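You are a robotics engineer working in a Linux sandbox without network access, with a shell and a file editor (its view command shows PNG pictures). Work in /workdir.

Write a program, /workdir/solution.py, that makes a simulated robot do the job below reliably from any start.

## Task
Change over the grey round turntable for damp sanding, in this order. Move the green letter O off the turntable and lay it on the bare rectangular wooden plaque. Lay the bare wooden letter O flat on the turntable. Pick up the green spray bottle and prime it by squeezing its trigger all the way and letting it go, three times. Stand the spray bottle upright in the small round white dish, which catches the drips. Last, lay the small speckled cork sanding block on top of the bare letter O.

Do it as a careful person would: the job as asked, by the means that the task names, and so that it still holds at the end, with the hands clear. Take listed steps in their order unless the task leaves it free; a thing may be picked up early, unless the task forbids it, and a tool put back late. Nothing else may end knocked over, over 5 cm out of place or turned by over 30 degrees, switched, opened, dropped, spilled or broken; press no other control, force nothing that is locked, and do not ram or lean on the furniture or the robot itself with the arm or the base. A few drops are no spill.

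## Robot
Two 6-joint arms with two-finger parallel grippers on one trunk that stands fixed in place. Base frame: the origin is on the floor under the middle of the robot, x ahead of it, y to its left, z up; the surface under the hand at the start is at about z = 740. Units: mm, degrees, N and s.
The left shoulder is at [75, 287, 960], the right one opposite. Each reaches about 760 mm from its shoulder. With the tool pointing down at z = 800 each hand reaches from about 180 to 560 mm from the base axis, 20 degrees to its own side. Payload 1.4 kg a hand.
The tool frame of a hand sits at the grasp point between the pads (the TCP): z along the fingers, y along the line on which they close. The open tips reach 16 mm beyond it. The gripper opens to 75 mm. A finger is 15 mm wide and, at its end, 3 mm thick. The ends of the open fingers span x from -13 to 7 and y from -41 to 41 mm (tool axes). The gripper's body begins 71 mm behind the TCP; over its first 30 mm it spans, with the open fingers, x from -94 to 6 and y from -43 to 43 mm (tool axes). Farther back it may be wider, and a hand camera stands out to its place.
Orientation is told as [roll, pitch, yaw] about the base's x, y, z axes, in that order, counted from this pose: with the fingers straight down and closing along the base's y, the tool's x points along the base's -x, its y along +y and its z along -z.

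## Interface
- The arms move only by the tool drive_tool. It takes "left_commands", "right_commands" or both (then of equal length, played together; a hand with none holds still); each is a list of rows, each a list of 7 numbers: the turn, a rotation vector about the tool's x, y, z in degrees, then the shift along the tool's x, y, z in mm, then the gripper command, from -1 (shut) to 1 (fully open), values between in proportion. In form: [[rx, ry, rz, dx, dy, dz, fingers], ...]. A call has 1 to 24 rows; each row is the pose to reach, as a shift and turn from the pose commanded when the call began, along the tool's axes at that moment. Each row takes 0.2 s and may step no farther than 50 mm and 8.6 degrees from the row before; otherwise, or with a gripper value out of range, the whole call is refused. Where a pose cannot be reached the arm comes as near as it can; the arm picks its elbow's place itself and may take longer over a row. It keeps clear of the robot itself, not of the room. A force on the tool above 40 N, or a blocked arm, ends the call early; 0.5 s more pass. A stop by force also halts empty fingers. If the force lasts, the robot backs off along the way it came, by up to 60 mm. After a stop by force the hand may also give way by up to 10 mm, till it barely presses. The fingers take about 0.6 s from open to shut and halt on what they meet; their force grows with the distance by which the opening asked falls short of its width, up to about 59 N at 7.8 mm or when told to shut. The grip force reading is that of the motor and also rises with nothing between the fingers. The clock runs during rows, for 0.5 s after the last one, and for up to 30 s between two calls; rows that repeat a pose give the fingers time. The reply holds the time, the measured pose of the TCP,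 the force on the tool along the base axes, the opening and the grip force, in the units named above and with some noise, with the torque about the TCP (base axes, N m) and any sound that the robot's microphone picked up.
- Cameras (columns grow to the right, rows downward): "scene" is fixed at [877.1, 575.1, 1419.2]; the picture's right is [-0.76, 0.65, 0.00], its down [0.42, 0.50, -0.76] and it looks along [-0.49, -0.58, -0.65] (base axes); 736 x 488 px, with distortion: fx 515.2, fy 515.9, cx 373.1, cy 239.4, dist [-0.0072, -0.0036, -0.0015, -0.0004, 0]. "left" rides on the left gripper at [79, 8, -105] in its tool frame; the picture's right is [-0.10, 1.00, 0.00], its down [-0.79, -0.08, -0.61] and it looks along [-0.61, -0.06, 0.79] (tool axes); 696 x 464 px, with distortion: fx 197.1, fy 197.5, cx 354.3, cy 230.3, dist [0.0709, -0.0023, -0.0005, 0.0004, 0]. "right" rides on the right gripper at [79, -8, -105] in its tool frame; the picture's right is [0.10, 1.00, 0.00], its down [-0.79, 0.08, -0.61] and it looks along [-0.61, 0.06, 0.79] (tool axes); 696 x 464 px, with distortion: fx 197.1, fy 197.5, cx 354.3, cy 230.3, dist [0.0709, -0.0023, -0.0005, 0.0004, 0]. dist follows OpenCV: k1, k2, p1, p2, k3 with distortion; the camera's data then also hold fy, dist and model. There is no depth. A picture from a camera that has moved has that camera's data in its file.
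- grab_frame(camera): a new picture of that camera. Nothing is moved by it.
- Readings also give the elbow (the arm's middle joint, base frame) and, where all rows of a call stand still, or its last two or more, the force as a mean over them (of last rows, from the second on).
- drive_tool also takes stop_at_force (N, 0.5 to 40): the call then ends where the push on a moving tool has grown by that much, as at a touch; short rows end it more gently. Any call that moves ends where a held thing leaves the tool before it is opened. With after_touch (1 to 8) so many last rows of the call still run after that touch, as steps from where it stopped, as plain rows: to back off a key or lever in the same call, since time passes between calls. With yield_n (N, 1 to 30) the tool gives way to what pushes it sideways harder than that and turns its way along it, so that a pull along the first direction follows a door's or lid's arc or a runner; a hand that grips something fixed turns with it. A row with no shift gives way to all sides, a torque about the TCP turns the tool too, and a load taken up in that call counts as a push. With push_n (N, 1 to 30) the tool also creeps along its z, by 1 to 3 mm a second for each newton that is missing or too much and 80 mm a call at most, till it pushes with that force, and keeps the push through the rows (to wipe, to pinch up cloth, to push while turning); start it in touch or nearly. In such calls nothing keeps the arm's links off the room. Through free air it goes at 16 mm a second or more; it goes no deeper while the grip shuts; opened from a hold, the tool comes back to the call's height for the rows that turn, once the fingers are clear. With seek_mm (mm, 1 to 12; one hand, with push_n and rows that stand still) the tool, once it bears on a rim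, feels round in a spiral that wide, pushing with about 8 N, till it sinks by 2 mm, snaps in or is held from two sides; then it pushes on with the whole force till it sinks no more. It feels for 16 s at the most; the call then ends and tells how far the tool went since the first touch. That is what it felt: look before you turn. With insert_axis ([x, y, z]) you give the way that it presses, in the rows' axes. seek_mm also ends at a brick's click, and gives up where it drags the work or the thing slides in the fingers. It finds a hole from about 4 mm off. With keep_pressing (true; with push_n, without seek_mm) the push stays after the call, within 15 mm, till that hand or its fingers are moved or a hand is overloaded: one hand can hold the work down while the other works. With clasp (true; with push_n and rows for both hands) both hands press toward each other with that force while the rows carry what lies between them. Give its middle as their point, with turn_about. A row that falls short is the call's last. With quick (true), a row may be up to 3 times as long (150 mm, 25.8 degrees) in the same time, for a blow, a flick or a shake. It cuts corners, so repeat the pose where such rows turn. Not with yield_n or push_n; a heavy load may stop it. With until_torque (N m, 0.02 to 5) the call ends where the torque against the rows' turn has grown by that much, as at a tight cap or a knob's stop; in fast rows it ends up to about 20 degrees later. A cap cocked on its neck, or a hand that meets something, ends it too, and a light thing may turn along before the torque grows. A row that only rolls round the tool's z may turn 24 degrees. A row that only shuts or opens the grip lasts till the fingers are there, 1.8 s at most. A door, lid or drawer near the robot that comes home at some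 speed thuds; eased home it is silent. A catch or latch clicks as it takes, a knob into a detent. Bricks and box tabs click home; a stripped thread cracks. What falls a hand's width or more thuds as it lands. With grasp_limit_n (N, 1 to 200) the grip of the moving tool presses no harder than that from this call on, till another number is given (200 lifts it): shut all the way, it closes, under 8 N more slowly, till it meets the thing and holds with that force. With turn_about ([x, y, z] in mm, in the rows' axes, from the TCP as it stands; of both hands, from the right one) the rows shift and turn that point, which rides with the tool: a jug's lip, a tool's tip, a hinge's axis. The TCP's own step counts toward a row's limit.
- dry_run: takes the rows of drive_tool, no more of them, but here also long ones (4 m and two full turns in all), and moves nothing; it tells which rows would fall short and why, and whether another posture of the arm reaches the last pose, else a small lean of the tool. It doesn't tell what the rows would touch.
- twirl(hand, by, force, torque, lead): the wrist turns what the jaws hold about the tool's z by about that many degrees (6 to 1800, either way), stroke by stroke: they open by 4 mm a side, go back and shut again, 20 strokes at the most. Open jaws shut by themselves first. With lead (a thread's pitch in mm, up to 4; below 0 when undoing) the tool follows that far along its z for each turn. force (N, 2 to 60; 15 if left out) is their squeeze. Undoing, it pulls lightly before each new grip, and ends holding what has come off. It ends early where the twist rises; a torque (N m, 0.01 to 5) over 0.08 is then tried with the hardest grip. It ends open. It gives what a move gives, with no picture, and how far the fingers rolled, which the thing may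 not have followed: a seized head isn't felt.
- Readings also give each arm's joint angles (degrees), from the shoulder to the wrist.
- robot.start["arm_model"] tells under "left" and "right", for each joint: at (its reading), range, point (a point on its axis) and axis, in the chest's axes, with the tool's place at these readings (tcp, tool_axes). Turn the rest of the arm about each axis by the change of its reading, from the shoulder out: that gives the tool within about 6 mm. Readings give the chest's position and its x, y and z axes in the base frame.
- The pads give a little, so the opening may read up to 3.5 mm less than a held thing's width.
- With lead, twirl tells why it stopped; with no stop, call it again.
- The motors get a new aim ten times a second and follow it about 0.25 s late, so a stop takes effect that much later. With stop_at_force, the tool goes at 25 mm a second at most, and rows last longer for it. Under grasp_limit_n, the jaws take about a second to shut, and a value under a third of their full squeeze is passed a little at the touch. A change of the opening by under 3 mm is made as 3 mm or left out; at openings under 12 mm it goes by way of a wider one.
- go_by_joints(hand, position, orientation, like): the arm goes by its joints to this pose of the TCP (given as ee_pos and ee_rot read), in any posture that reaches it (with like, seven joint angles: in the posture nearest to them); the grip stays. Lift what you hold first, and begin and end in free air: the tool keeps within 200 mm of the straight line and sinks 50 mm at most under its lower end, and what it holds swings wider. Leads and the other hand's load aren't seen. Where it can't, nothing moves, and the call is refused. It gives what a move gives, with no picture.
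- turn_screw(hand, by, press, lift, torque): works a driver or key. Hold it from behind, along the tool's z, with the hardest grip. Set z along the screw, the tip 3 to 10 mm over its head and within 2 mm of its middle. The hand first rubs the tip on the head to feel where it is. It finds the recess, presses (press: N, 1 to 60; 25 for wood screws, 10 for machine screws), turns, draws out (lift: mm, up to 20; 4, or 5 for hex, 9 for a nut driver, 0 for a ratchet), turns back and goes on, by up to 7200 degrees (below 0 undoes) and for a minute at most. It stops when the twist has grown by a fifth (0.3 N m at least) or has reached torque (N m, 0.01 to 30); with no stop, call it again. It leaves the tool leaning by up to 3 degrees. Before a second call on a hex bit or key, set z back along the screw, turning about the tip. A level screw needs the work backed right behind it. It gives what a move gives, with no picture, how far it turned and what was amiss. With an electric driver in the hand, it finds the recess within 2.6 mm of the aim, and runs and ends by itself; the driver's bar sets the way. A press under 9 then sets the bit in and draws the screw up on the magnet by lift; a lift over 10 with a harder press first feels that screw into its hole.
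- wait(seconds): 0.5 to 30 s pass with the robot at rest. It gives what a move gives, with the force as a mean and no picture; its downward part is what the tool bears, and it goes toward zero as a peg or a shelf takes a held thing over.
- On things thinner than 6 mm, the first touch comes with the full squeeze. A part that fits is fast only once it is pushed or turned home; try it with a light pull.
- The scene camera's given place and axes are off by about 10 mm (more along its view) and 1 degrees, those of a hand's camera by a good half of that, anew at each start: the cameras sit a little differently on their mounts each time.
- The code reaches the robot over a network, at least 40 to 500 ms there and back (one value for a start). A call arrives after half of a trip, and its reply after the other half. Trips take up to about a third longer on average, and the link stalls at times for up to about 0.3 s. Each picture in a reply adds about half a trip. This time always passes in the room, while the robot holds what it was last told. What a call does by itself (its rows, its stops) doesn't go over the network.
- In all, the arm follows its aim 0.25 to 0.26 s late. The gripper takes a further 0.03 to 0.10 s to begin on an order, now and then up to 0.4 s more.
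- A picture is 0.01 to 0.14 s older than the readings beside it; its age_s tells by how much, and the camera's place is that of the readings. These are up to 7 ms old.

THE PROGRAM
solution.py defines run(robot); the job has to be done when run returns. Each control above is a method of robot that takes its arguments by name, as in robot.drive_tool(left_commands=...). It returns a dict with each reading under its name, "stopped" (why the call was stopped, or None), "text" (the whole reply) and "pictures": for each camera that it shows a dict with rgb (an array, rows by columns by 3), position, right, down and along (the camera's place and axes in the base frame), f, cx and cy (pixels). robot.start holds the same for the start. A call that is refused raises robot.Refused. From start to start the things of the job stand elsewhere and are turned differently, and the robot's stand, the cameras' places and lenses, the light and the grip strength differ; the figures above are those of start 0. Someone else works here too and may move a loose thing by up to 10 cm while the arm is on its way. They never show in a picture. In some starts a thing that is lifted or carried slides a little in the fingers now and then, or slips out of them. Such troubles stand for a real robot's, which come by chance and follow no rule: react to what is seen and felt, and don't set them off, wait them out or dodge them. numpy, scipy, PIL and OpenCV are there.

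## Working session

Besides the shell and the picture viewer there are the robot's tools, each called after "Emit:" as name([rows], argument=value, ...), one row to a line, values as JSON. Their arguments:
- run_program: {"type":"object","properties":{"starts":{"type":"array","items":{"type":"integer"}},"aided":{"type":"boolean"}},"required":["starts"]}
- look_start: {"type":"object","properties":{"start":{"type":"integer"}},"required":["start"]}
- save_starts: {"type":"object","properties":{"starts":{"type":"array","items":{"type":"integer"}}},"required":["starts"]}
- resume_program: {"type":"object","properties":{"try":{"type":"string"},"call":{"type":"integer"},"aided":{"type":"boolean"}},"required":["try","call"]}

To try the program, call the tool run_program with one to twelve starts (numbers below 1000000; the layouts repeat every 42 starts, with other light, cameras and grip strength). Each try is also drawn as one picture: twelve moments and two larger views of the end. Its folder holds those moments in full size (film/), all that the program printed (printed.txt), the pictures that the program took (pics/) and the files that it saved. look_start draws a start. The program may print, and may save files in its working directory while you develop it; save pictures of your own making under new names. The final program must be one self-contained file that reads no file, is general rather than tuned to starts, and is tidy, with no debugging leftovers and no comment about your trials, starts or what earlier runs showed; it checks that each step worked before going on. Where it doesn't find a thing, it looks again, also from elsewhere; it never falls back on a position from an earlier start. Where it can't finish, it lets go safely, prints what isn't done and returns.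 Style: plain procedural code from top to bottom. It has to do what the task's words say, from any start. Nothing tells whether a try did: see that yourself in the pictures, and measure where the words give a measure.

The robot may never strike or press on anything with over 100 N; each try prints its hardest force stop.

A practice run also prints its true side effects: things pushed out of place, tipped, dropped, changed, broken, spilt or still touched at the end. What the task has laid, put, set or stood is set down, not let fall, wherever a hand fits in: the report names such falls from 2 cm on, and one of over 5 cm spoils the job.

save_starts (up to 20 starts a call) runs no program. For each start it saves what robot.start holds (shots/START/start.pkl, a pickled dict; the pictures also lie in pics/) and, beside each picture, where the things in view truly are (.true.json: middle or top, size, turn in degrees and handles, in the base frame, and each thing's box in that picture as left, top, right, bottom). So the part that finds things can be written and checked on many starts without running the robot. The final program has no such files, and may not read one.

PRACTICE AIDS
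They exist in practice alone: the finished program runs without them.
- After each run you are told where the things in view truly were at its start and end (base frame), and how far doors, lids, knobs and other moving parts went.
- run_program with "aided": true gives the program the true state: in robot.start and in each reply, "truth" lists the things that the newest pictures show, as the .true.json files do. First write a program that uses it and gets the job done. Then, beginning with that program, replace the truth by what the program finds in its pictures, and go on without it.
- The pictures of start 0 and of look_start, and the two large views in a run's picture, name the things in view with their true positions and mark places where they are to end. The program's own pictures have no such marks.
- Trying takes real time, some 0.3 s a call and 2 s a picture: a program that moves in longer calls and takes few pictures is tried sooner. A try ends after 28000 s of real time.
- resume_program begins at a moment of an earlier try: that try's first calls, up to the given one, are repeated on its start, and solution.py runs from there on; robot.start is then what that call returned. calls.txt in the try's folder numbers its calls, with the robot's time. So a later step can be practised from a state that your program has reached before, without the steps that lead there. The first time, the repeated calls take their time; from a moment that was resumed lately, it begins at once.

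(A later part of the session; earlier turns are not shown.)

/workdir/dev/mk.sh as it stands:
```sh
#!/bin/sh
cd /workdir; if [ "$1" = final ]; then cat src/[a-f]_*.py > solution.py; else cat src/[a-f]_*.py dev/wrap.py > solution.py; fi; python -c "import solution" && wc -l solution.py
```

```bash
cd /workdir; cat src/e_motion.py
```

```text
# ---------------------------------------------------------------- moving

HIGH = TABLE + 275  # above every thing of the job
FRICTION = np.array([[0, 0.05, 0.42, 0.4, 0.3, 0.22],  # degrees by which each joint trails its command,
                     [0.4, 1.3, 0, 0, 0, 0]])  # and so many more for each metre of reach
LONGEST_LAG = 42  # an arm that ends its rows much farther than this from its command counts as blocked
BERTH = 22  # the robot halts an arm that comes nearer than this to the other one
SOFTNESS = np.array([0.72, 0.72, 0.72, 5.7, 5.7, 5.7])  # degrees for each N m
WEIGHTS = {"green O": (2, 15), "bare O": (2, 15), "bottle": (5.4, 70), "block": (0.5, 15)}  # N, and the middle's height


def read_pose(reply, hand):
    return pose(reply[hand + "_ee_pos"], turn("xyz", reply[hand + "_ee_rot"]) @ DOWN)


def note(world, reply):
    for hand in SIDE:
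        world["angles"][hand] = backward(hand, read_pose(reply, hand))[0]
        world["width"][hand] = reply[hand + "_width"]


def after_move(world, hand, aim, reply):
    """Notes what a move has done, and raises if it was stopped or lost its load."""
    note(world, reply)
    world["aim"][hand] = read_pose(reply, hand) if reply["stopped"] else aim
    world["parked"].discard(hand)
    check_hold(world)
    if reply["stopped"]:
        raise RuntimeError(f"the {hand} arm {reply['stopped']}")


def check_hold(world):
    """Raises if a thing has left the hand that held it."""
    for hand in SIDE:
        name = held(world, hand)
        if name and world["width"][hand] < WIDTHS[name] - 8:
            count_as_put_down(world, name)
            world["dropped"].add(name)
            world["layings"][name] = 0
            raise RuntimeError(f"the {name} slipped out of the {hand} hand")


def count_as_put_down(world, name, T=None):
    """Takes a thing to rest at a pose, or else right below the hand, until a picture tells better."""
    if T is None:
        T = thing_pose(world, name)
        T = level(T, ground(world["belief"], name, T[None, :3, 3])[0])
    world["belief"] = with_thing(world["belief"], name, T, doubt_at_rest(name, T))
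    world["credit"][name] = 0


def drive(world, hand, corners):
    """Commands a hand along straight lines through some poses."""
    aims = [world["aim"][hand]]
    for corner in corners:
        step = untwist(inv(aims[-1]) @ corner)
        count = 1 + int(max(norm(step[:3]) / 35, norm(step[3:]) / 6))
        aims += list(aims[-1] @ twist(np.outer(np.arange(1, count + 1) / count, step)))
    for first in range(1, len(aims), 24):
        batch = np.array(aims[first:first + 24])
        rows = [[*step[3:], *step[:3], world["opening"][hand] / 37.5 - 1]
                for step in untwist(inv(aims[first - 1]) @ batch).tolist()]
        after_move(world, hand, batch[-1], world["robot"].drive_tool(**{hand + "_commands": rows}))


def step_to(world, hand, aim):
    """Commands a pose close by in the base frame, and not from the last command as rows do."""
    orientation = Rotation.from_matrix(aim[:3, :3] @ DOWN).as_euler("xyz", degrees=True)
    after_move(world, hand, aim, world["robot"].go_by_joints(
        hand=hand, position=aim[:3, 3].tolist(), orientation=orientation.tolist(),
        like=np.insert(backward(hand, aim)[0], 2, 0).tolist()))


def set_fingers(world, hand, opening):
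    if opening != world["opening"][hand]:
        world["opening"][hand] = opening
        drive(world, hand, [world["aim"][hand]] * 2)


def sag(world, hand, angles):
    """By how much the joints' commands have to lead to bear what the hand holds."""
    name = held(world, hand)
    if not name:
        return 0 * angles
    weight, height = WEIGHTS[name]
    tools = forward(hand, angles[..., None, :] + np.vstack([np.zeros(6), np.degrees(0.001) * np.eye(6)]))[0]
    heights = apply(tools @ world["belief"]["place"][name], height * UP[None])[..., 0, 2]
    return weight * SOFTNESS * (heights[..., 1:] - heights[..., :1])


def within_limits(hand, angles):
    """The tool pose for joint angles that are kept inside their ranges."""
    return forward(hand, np.clip(angles, JOINT_LOW + 0.5, JOINT_HIGH - 0.5))[0]


def commands(world, hand, path, bearing=1):
    """The poses to command so that the soft joints follow a path of readings against load and friction.

    A joint that goes on the way it came keeps the lead that it has now, so that new tries close in.
    """
    now = world["angles"][hand]
    lead = backward(hand, world["aim"][hand])[0] - now - sag(world, hand, now)
    friction = FRICTION[0] + FRICTION[1] * norm(world["aim"][hand][:2, 3] - [60, 300 * SIDE[hand]]) / 1000
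    least, most = np.clip(lead, -friction - 1, -friction), np.clip(lead, friction, friction + 1)
    aims = path + bearing * sag(world, hand, path)
    for k, step in enumerate(np.diff([now, *path], axis=0)):
        lead = np.clip(lead + 10 * step, least, most)
        aims[k] += lead
    return within_limits(hand, aims)


def follow(world, hand, path):
    """Takes an arm along a path of readings: in one go, or step by step where its load makes it lag far."""
    aims = commands(world, hand, path)
    if apart(aims, forward(hand, path)[0])[0].max() < LONGEST_LAG:
        drive(world, hand, aims)
    else:
        for angles in path:
            step_to(world, hand, commands(world, hand, angles[None])[0])


def glide(world, hand, T, stride=8, easing=False):
    """Takes a tool straight to a true pose near by. With easing it hands its load over to what lies beneath."""
    now = tool_pose(world, hand)
    step = untwist(inv(now) @ T)
    count = 1 + int(max(norm(step[:3]), 3 * norm(step[3:])) / stride)
    shares = np.arange(1, count + 1)[:, None] / count
    path = readings_for(world["belief"], hand, now @ twist(shares * step))[0]
    if easing:
        drive(world, hand, commands(world, hand, path, 1 - shares))
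    else:
        follow(world, hand, path)


def feel(world, hand, T):
    """Takes a tool slowly to a pose among things, and returns how far off it stays."""
    miss = np.inf
    for _ in range(3):
        glide(world, hand, T, 4)
        miss, before = apart(tool_pose(world, hand), T)[0], miss
        if miss < 3 or miss > min(25, before - 1.5):
            break
    return miss


def path_cost(world, hand, poses, berth=BERTH):
    """For paths of read poses, what each pose costs in reach and clearance, and its smallest gap."""
    belief, name = world["belief"], held(world, hand)
    angles, stretch = backward(hand, poses)
    margin = np.minimum(stretch, np.minimum(angles - JOINT_LOW, JOINT_HIGH - angles).min(-1))
    solids, neighbour = obstacles(world), other_arm(world, hand)
    known, other, wanted = arm_gaps(world, hand, angles, world["width"][hand], solids)
    points, radii, _ = balls(belief, hand, angles, world["width"][hand])
    gaps = np.minimum(np.minimum(known, other), distance(neighbour, points, 85 + berth) - radii - berth)
    wanted = np.minimum(wanted + 22, 45)
    if name:
        load = apply(true_arm(belief, hand, angles)[0] @ belief["place"][name], LOADS[name])
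        gap = np.min([distance(solids + neighbour, load, 40), load[..., 2] - TABLE, clutter_gap(world, load)], 0)
        gaps, wanted = np.concatenate([gaps, gap.min(-1, keepdims=True)], -1), np.r_[wanted, 35]
    cost = (4 * np.maximum(0, 1 - gaps / wanted) ** 2 + np.maximum(0, -gaps)).max(-1)
    cost += 2 * np.maximum(0, 1 - margin) + 2 * ramp(stretch, 18, 0) ** 2
    cost[..., 1:] += np.maximum(0, np.abs(np.diff(angles, axis=-2)).max(-1) - 15)
    return cost, np.minimum(gaps.min(-1), margin + 5)


def route(world, hand, goal, berth):
    """A path of readings up to a goal: the joints' own way, bent round whatever is in it."""
    start = world["angles"][hand]
    ends = forward(hand, np.array([start, goal]))[0]
    shares = np.linspace(0, 1, int(np.clip(max(np.abs(goal - start).max() / 3.5, apart(*ends)[0] / 16), 9, 48)))
    direct = forward(hand, start + np.outer(shares, goal - start))[0]
    if held(world, hand):
        upward = unit(ends[0, 2, :3] + np.outer(shares, ends[1, 2, :3] - ends[0, 2, :3]))
        leaning = np.einsum("nij,nj->ni", direct[:, :3, :3], upward)
        righting = np.cross(leaning, UP) / np.sinc(np.arccos(np.clip(leaning[:, 2:], -0.99, 1)) / np.pi)
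        direct[:, :3, :3] = Rotation.from_rotvec(righting).as_matrix() @ direct[:, :3, :3]
    knots = [0, 0.14, 0.38, 0.62, 0.86, 1]
    hats = np.array([np.interp(shares, knots, np.eye(6)[k]) for k in range(1, 5)]).T
    arches = [aside * turn("z", heading)[:, 0] + height * UP for height in (0, 30, 60, 110, 170, 240)
              for aside, heading in [(0, 0)] + [(90, heading) for heading in range(0, 360, 60)]]
    bends = np.array([0.6, 1, 1, 0.6])[:, None] * np.array(arches)[:, None]
    spread = np.full((4, 3), 20 + 0.1 * apart(*ends)[0])
    for count in range(24):
        paths = pose(hats @ bends) @ direct
        cost, gaps = path_cost(world, hand, paths, berth)
        length = norm(np.diff(paths[..., :3, 3], axis=1), axis=-1).sum(1)
        dip = np.maximum(0, ends[:, 2, 3].min() - 10 - paths[..., 2, 3]).sum(1)
        order = np.argsort(cost.sum(1) + length / 100 + dip / 20)
        best, best_cost, gap = paths[order[0]], cost[order[0]], gaps[order[0]]
        if best_cost.max() < 0.3 + best_cost[[0, -1]].max() and (best_cost.mean() < 0.3 or count > 8):
            break
        elite = bends[order[:8]]
        spread = 0.7 * spread + 0.3 * elite.std(0) if count else spread
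        noise = world["dice"].standard_normal((2, 100, 4, 3))
        bends = np.concatenate([elite, elite[0] + 0.7 * spread * (noise[0] + noise[1, :, :1])])
    if gap.min() < min(2, gap[0] - 3, gap[-1] - 3):
        raise RuntimeError(f"no clear path for the {hand} arm")
    return backward(hand, best[1:])[0]


def renew_aim(world, hand):
    """Commands the pose that a hand has: rows count from the last command, which a stop leaves in doubt."""
    angles = world["angles"][hand]
    try:
        step_to(world, hand, within_limits(hand, angles + sag(world, hand, angles)))
    except world["robot"].Refused as refusal:
        print("Going on from the last command:", refusal)


def travel(world, hand, T):
    """Takes a tool through free air to a true pose."""
    for count in range(3):
        renew_aim(world, hand)
        follow(world, hand, route(world, hand, readings_for(world["belief"], hand, T)[0], BERTH + 10 * count))
        if apart(tool_pose(world, hand), T)[0] < 20:
            return
    raise RuntimeError(f"the {hand} hand did not arrive")


def lift(world, hand, height):
    """Raises a hand, first sideways if something is in the way above it or its load."""
    asides = np.vstack([np.zeros(3)] + [far * turn("z", np.arange(0, 360, 30))[..., 0] for far in (12, 25, 45)])
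    rises = np.r_[8, 12, 14, 16, np.linspace(20, max(height, 20), 5)]
    shifts = asides[:, None] * np.clip((np.arange(9) - 1) / 2, 0, 1)[:, None] + np.outer(rises, UP)
    paths = pose(shifts) @ forward(hand, world["angles"][hand])[0]
    best = paths[(path_cost(world, hand, paths)[0].sum(1) + norm(asides, axis=1) / 4).argmin()]
    follow(world, hand, backward(hand, best)[0])


def park(world, hand):
    """Folds an idle arm up at its own side, where it hides least from the scene camera."""
    if hand in world["parked"] or held(world, hand):
        return
    belief = world["belief"]
    swings = np.arange(-20, 121, 10)
    headings = SIDE[hand] * swings
    poses = pointing([60, 300 * SIDE[hand], HIGH + 35] + 270 * turn("z", headings)[..., 0], headings, 20)
    cost = posture_cost(world, hand, poses, 75, obstacles(world), 0 * UP) + np.abs(swings - 50) / 30
    eye = camera_pose(world["views"][0], belief)[:3, 3]
    points = np.concatenate([apply(T, LOADS[name][::6]) for name, T in obstacles(world)[1:]])
    for k, angles in enumerate(readings_for(belief, hand, poses)[0]):
        cost[k] += 30 * hidden(arm_solids(belief, hand, angles, 75), points, eye).mean()
    travel(world, hand, poses[cost.argmin()])
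    world["parked"].add(hand)


# ---------------------------------------------------------------- looking

SPOTS = FIELD[::10, ::10].reshape(-1, 3) + (TABLE + 20) * UP


def take_picture(world, camera):
    """A view from a camera, once the arms have stopped swinging."""
    for _ in range(4):
        before = dict(world["angles"])
        note(world, world["robot"].wait(seconds=0.5))
        if max(np.abs(world["angles"][hand] - before[hand]).max() for hand in SIDE) < 0.35:
            break
    check_hold(world)
    return prepare(world, camera, world["robot"].grab_frame(camera=camera)["pictures"][camera])


def look(world, camera, wanted=()):
    return study(world, take_picture(world, camera), wanted)


def nearness(places, radius):
    """For each spot of the table, how near it is to one of some poses, from 0 to 1."""
    return np.max([np.exp(-0.5 * (norm(SPOTS[:, :2] - T[:2, 3], axis=1) / radius) ** 2) for T in places], 0)


def best_view(world, hand, spots, interest, flank):
    """The high pose from which a hand's camera sees most of interest: its worth, and how well it sees each spot.

    A flank is a direction across which the camera is to look.
    """
    least, most = [-120, 200, 0, -50, 0], [120, 640, 50, 50, 55]
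    bearing, far, height, askew, tilt = world["dice"].uniform(least, most, (1500, 5)).T
    places = [60, 300 * SIDE[hand], HIGH] + far[:, None] * turn("z", bearing)[..., 0] + np.outer(height, UP)
    poses = pointing(places, bearing + askew, tilt)
    for way in (-15, HOVER):
        poses = poses[posture_cost(world, hand, poses, 75, obstacles(world) + other_arm(world, hand), way * UP) < 0.5]
    cameras = poses @ world["mount"][hand]
    local = apply(inv(cameras), spots)
    across, down = (local[..., k] / np.maximum(local[..., 2], 1) for k in (0, 1))
    shown = (ramp(np.abs(across), 1.4, 1) * ramp(down, -1.05, -0.85) * ramp(norm(local, axis=-1), 750, 300)
             * ramp(down - 0.5 * ramp(np.abs(across), 0.4, 1.1), 0, -0.2)
             * (1 - (unit(spots - cameras[:, None, :3, 3]) @ flank) ** 2))
    solids = obstacles(world, *(name for name in THINGS if name != "bottle")) + other_arm(world, hand)
    options = [(0, hand, None, None)]
    for k in np.argsort(-shown @ interest)[:25]:
        clear = shown[k] * ~hidden(solids, spots, cameras[k, :3, 3])
        options.append((clear @ interest, hand, poses[k], clear))
    return max(options, key=lambda option: option[0])


def go_and_see(world, hands, interest):
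    """Brings a free hand to the best view of the table. Returns its picture and how well that shows each spot."""
    options = [best_view(world, hand, SPOTS, interest, 0 * UP) for hand in hands]
    _, hand, T, shown = max(options, key=lambda option: option[0])
    if T is None:
        raise RuntimeError("no place to look from")
    travel(world, hand, T)
    set_fingers(world, hand, 75)
    return take_picture(world, hand), shown


def watch_bottle(world, hand):
    """Brings the free hand to where its camera sees the bottle's broad side and the dish below it, if it can."""
    bottle = thing_pose(world, "bottle")
    spots = np.vstack([apply(bottle, LOADS["bottle"][::2]), apply(thing_pose(world, "dish"), LOADS["dish"])])
    worth, _, T, _ = best_view(world, hand, spots, np.full(len(spots), 1 / len(spots)), bottle[:3, 0])
    if worth > 0.05:
        travel(world, hand, T)


def calibrate(world, hand):
    """Finds how a hand's camera sits, from a picture of the fingers against the room. Returns that view."""
    if tool_pose(world, hand)[2, 3] < HIGH - 45:
        set_fingers(world, hand, 20)
    lift(world, hand, HIGH - tool_pose(world, hand)[2, 3])
    for heading in SIDE[hand] * np.array([5, 30, -15]):
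        travel(world, hand, pointing([60, 300 * SIDE[hand], HIGH + 130] + 450 * turn("z", heading)[:, 0], heading, 72))
        set_fingers(world, hand, 75)
        view = take_picture(world, hand)
        belief, marks = fit(world["belief"], view, FINGERS)
        if min(marks.get(name, (0, 0))[0] for name in FINGERS) > 0.25:
            world["belief"] = belief
            return view
    raise RuntimeError(f"the {hand} camera does not show the fingers")


def survey(world):
    """Finds every thing with two cameras, and charts what else stands on the table."""
    views, unseen = world["views"], np.ones(len(SPOTS))

    def doubtful():
        return [name for name in THINGS if len(world["witnesses"][name]) < 2]

    def examine(view):
        views.append(view)
        study(world, view, doubtful(), views)

    study(world, views[0], doubtful(), views)
    finger_views = [calibrate(world, hand) for hand in SIDE]
    for view in views[1:3]:
        study(world, view, doubtful(), views)
    for count in range(10):
        if count >= 3 and not doubtful():
            break
        places = world["belief"]["place"]
        sure = [T for name, T in places.items() if name not in doubtful()] or [pose([450, 0, TABLE])]
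        interest = nearness([*places.values(), *sure], 90)
        if count and doubtful():
            interest = 0.4 * nearness(sure, 300) + 4 * nearness([places.get(name, sure[0]) for name in doubtful()], 50)
        view, shown = go_and_see(world, [list(SIDE)[count]] if count < 2 else SIDE, interest * unseen)
        unseen *= 1 - 0.85 * shown
        examine(view)
        if count >= 2:
            park(world, OTHER[view["camera"]])
            examine(take_picture(world, "scene"))
    places, world["belief"] = world["belief"]["place"], first_belief()
    for view in finger_views:
        study(world, view)
    for name, T in places.items():
        world["belief"] = with_thing(world["belief"], name, T, RESTING)
    for view in views:
        study(world, view)
    missing = [name for name in THINGS if name not in places]
    if missing:
        raise RuntimeError("did not find the " + " nor the ".join(missing))
    chart_table(world)
    del views[1:]


def locate(world, *names):
    """Makes sure of where things are: by the scene camera, else from ever new places."""
    def missing():
        return [name for name in names if lost(world, name)]

    look(world, "scene", names)
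    hands = [hand for hand in SIDE if not held(world, hand)]
    unseen = np.ones(len(SPOTS))
    for count in range(6):
        if not missing():
            return
        interest = nearness([thing_pose(world, name) for name in missing()], 70 + 50 * count)
        view, shown = go_and_see(world, hands, interest * unseen)
        unseen *= 1 - 0.7 * shown
        study(world, view, missing(), [view] * (count > 1))
        if missing() and count % 2:
            for hand in hands:
                park(world, hand)
            view = take_picture(world, "scene")
            study(world, view, missing(), [view] * (count > 1))
    if missing():
        raise RuntimeError("lost sight of the " + " and the ".join(missing()))
```

View /workdir/runs/036_start1027/film.png

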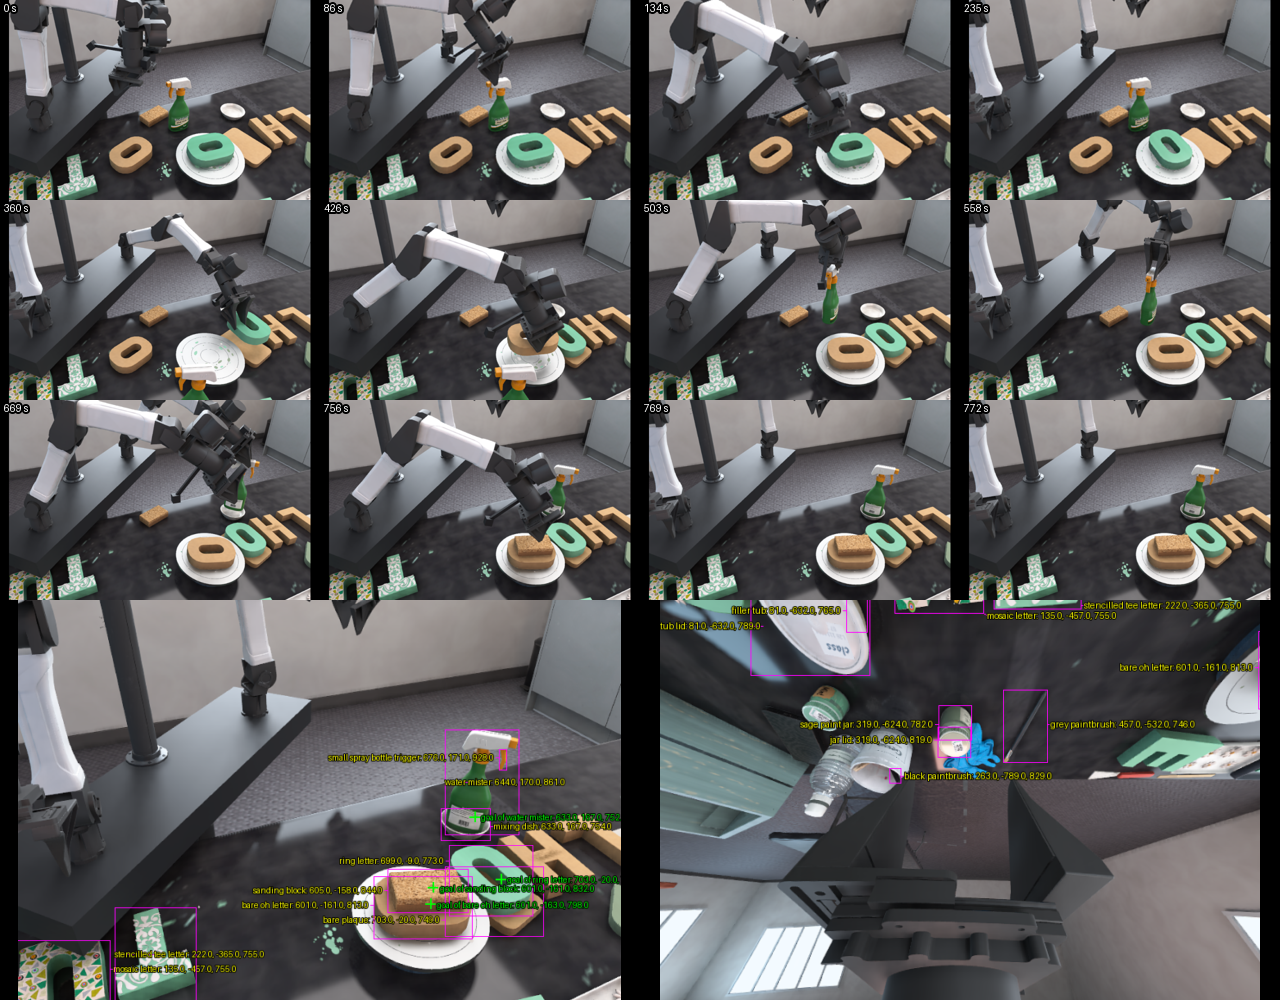

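```bash
cd /workdir; grep -n -i "trouble\|feel\|pick" runs/036_start1027/log.txt | head -40; cat dev/lg.sh
```

```text
87: 63 151.8 < pick ['right', 'green O']  1.9s
127: 94 212.7 !! pick RuntimeError('the fingers did not get down round the green O')
155:123 265.0 < pick ['right', 'bottle']  1.8s
196:189 350.4 < pick ['left', 'green O']  1.8s
245:229 416.1 < pick ['right', 'bare O']  2.4s
289:272 476.7 < pick ['right', 'bottle']  1.9s
334:330 558.1 < pick ['left', 'bottle']  2.3s
420:457 726.6 < pick ['right', 'block']  1.9s
#!/bin/sh
# usage: lg.sh run from to [all]
f=$(ls /workdir/runs/$1/log.txt)
awk -v a=${2:-0} -v b=${3:-9999} '$1>=a && $1<=b' $f | { if [ -n "$4" ]; then grep -v '< route'; else grep -v -e '< route' -e '< lift' -e '< glide' -e '< locate' -e '< get_clear' | awk '$3!="drive" || /stopped|sound/'; fi; } | sed -e 's/  */ /g' -e "s/'//g" -e 's/ [0-9]\.[0-9]s$//' -e 's/\[ /[/g' | cut -c1-${W:-170}
```

```bash
cd /workdir; sed -n 80,160p runs/036_start1027/log.txt | cut -c1-220
```

```text
 58 143.5 < home_in ['right'] miss [-0.7  1.  -0.6] 0.2deg 0.2s
 59 146.5       drive r 9 [ 618.8 -173.9  823.4] w 64.1 f 0.0 [0.4 0.3 1. ]  
 59 146.5 < glide ['right'] miss [-0.2 -0.6 -2. ] 0.4deg 0.0s
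 60 147.9       drive r 2 [ 619.8 -174.3  823.2] w 35.7 f 50.9 [-5.  -0.3  2.2]  
 61 150.6       drive r 10 [ 617.8 -174.3  868. ] w 35.7 f 50.6 [-7.3 -0.9 -4.8]  
 61 150.6 < lift ['right']  0.0s
 63 151.8 look#27 right gre | gre |   0.2s
 63 151.8 < pick ['right', 'green O']  1.9s
 64 153.3 < route ['right'] n 23 gap 37 0.0s
 65 158.6       drive r 23 [ 567.3 -169.1  881.7] w 35.7 f 51.2 [-11.9  -6.5  -3.8]  
 65 158.6 < travel ['right'] [ 566.1 -174.4  881.9] h-45 t36 miss [-2.2  1.6 -2.5] 0.0s
 67 159.8 look#28 right gre | tur gre |   0.2s
 69 161.5 look#29 scene  | tur gre bot bar dis pla blo |   0.2s
 69 161.5 < locate []  0.2s
 70 163.3       drive r 3 [ 565.7 -169.4  854.6] w 35.7 f 51.1 [ 0.5  0.9 -0.9]  
 70 163.3 < glide ['right'] miss [-1.5 -0.6 -3.5] 0.4deg 0.0s
 72 164.5 look#30 right gre | tur gre |   0.2s
 72 164.5 < home_in ['right'] miss [-1.3 -1.5 -2.7] 0.9deg 0.3s
 73 167.3       drive r 7 [ 567.6 -169.7  826.2] w 35.7 f 50.9 [-4.6 -1.9 -0.9]  
 73 167.3 < glide ['right'] miss [ 0.1 -1.4 -0.4] 0.1deg 0.0s
 74 169.2       drive r 6 [ 569.5 -166.8  822.4] w 35.7 f 51.3 [0.3 0.5 5. ]  
 74 169.2 < glide ['right'] miss [ 2.   1.5 11.7] 0.8deg 0.0s
 75 170.3       drive r 2 [ 569.8 -167.   823.4] w 35.7 f 50.6 [2.9 0.4 0.7]  
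 76 171.6       drive r 2 [ 569.4 -167.1  823. ] w 55.7 f 0.0 [2.6 1.  0.8]  
 77 174.0       drive r 8 [ 568.2 -169.2  880.2] w 55.7 f 0.2 [-6.6 -2.  -2.2]  
 77 174.0 < glide ['right'] miss [-1.  -2.  -2.8] 0.3deg 0.0s
 79 175.2 look#31 right gre | tur gre pla |   0.8s
 79 175.2 < set_down ['right', 'green O'] True 1.6s
 81 177.5 look#32 scene gre | tur gre bot bar dis pla blo |   0.2s
 81 177.5 < locate ['green O']  0.3s
 81 177.5 < plan ['green O'] cost 15.4 left [ 614.5 -113.3  827.7] h-44 t60 spot False 5.0s
 82 184.0 < route ['right'] n 30 gap 22 0.0s
 83 189.5       drive r 24 [ 285.2 -445.6 1034. ] w 55.7 f 0.1 [ 5.6 -0.7  2.4]  
 84 191.4       drive r 6 [ 233.  -509.  1048.4] w 55.7 f 0.1 [ 1.3 -0.4  1.7]  
 84 191.4 < travel ['right'] [ 233.6 -506.8 1050. ] h-50 t20 miss [ 0.5 -0.2 -1.9] 0.0s
 85 192.3 < route ['left'] n 45 gap 21 0.0s
 86 197.9       drive l 24 [592.5 329.7 996.2] w 75.1 f 0.0 [-10.2  -0.2  -3.6]  
 87 202.8       drive l 21 [ 620.  -110.6  893.2] w 75.1 f 0.0 [ 3.  -0.7  0.4]  
 87 202.8 < travel ['left'] [ 614.5 -113.3  887.7] h-44 t60 miss [ 0.1 -0.6  5.8] 0.0s
 88 204.1       drive l 2 [ 619.9 -111.1  892. ] w 64.1 f 0.2 [-6.2  4.  -0.4]  
 90 205.3 look#33 left gre | tur gre pla |   0.7s
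 91 207.8       drive l 4 [ 616.5 -116.9  861.6] w 64.1 f 0.1 [ 7.2 -3.5  1.1]  
 91 207.8 < glide ['left'] miss [-1.9 -1.1 -1.9] 0.5deg 0.0s
 93 209.0 look#34 left gre | tur gre pla |   0.9s
 93 209.0 < home_in ['left'] miss [ 0.3 -2.3 -2. ] 0.8deg 0.9s
 94 212.7       drive l 9 [ 625.5 -118.4  858. ] w 64.1 f 0.0 [ 8.6 -6.3  5.7]  
 94 212.7 < glide ['left'] miss [ 9.2 -2.9 29. ] 3.6deg 0.0s
 94 212.7 !! pick RuntimeError('the fingers did not get down round the green O')
 94 212.7 < get_clear []  0.0s
 96 213.9 look#35 scene pla gre | tur gre bot bar dis pla blo |   0.3s
 96 213.9 < locate ['plaque', 'green O']  0.3s
 96 213.9 < plan ['green O'] cost 19.7 right [ 565.9 -169.9  825.1] h-45 t36 spot [ 593.1 -144.9  799.6] 5.2s
 96 213.9 < plan ['green O'] cost 8.1 left [ 556.7 -160.9  828.2] h-45 t60 spot False 0.8s
 98 222.2 look#36 scene bot | tur gre bot bar dis pla blo |   0.3s
 98 222.2 < locate ['bottle']  0.3s
 98 222.2 < plan ['bottle'] cost 3.4 right [440.1   0.6 954.4] h48 t45 spot False 0.2s
 99 224.0 < route ['left'] n 46 gap 21 0.0s
100 229.6       drive l 24 [532.1 294.8 993.4] w 64.1 f 0.0 [ 2.2 -0.9 -0.9]  
101 234.8       drive l 22 [ 242.5  506.7 1046.8] w 64.1 f 0.0 [1.4 0.3 2.3]  
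101 234.8 < travel ['left'] [ 233.6  506.8 1050. ] h50 t20 miss [-0.4  0.7 -3.3] 0.0s
102 235.7 < route ['right'] n 30 gap 23 0.0s
103 241.2       drive r 24 [ 372.7 -162.  1015.8] w 55.7 f 0.0 [-4.1 -2.  -3.4]  
104 243.1       drive r 6 [ 400.   -37.3 1011.2] w 55.7 f 0.0 [-5.1 -4.7 -3.3]  
104 243.1 < travel ['right'] [ 403.1  -40.3 1009.6] h48 t45 miss [-1.1  0.4 -1.4] 0.0s
105 244.8       drive r 2 [ 400.9  -37.9 1012.2] w 69.6 f 0.0 [ 0.1  0.4 -0.3]  
107 246.0 look#37 right bot | tur gre bot dis pla |   0.6s
108 248.7       drive r 5 [419.7 -19.4 989.4] w 69.6 f 0.1 [-5.2 -4.5 -2.9]  
108 248.7 < glide ['right'] miss [ 0.2  0.3 -1. ] 0.3deg 0.0s
110 249.9 look#38 right bot | tur gre bot dis pla |   0.6s
110 249.9 < home_in ['right'] miss [ 0.5  0.1 -1.3] 0.2deg 0.7s
111 253.9       drive r 12 [441.2   5.  958.5] w 69.6 f 0.1 [-3.2 -3.5 -0.5]  
111 253.9 < glide ['right'] miss [ 0.1 -0.  -0.2] 0.2deg 0.0s
112 255.4       drive r 2 [441.7   5.8 959.1] w 23.8 f 50.5 [-4.4 -3.3 -0.8]  
121 263.8 < lift ['right']  0.0s
123 265.0 look#39 scene bot | tur gre bot bar dis pla blo |   0.3s
123 265.0 < pick ['right', 'bottle']  1.8s
124 266.6 < route ['right'] n 23 gap 30 0.0s
147 288.3 < travel ['right'] [ 601.2 -359.  1014.3] h28 t45 miss [ 0.8 -0.7  0.6] 0.1s
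149 289.5 look#40 scene bot | tur gre bot bar dis pla blo |   0.3s
151 291.3 look#41 scene  | tur gre bot bar dis pla blo |   0.2s
151 291.3 < locate []  0.2s
```

```bash
cd /workdir; dev/mk.sh final; cp -r src src_v4; grep -n "open(\|pickle\|np.load\|np.save\|imread\|imwrite" solution.py; head -40 solution.py
```

```text
1827 solution.py
"""Changes the turntable over for damp sanding.

The shapes of the things are fitted to the edges in the pictures. One Kalman filter holds their
places together with the errors of the cameras and of the arms' readings. Every grasp, set-down and
path is chosen by reach and clearance, and every step is checked by touch and by sight.
Lengths are in mm, angles in degrees, poses are 4 x 4 matrices in the base frame.
"""
from itertools import product

import cv2
import numpy as np
from numpy.linalg import inv, norm
from scipy.spatial.transform import Rotation

TABLE = 740.0
SIDE = {"left": 1.0, "right": -1.0}
OTHER = {"left": "right", "right": "left"}
UP = np.array([0.0, 0.0, 1.0])
DOWN = np.diag([-1.0, 1.0, -1.0])


# ---------------------------------------------------------------- poses

def pose(position, rotation=np.eye(3)):
    position = np.asarray(position, float)
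    T = np.zeros(np.broadcast_shapes(position.shape[:-1], rotation.shape[:-2]) + (4, 4))
    T[..., :3, :3], T[..., :3, 3], T[..., 3, 3] = rotation, position, 1
    return T


def turn(axes, angles):
    return Rotation.from_euler(axes, angles, degrees=True).as_matrix()


def twist(x):
    """The pose of a shift and a rotation vector."""
    return pose(x[..., :3], Rotation.from_rotvec(x[..., 3:], degrees=True).as_matrix())


def untwist(T):
```

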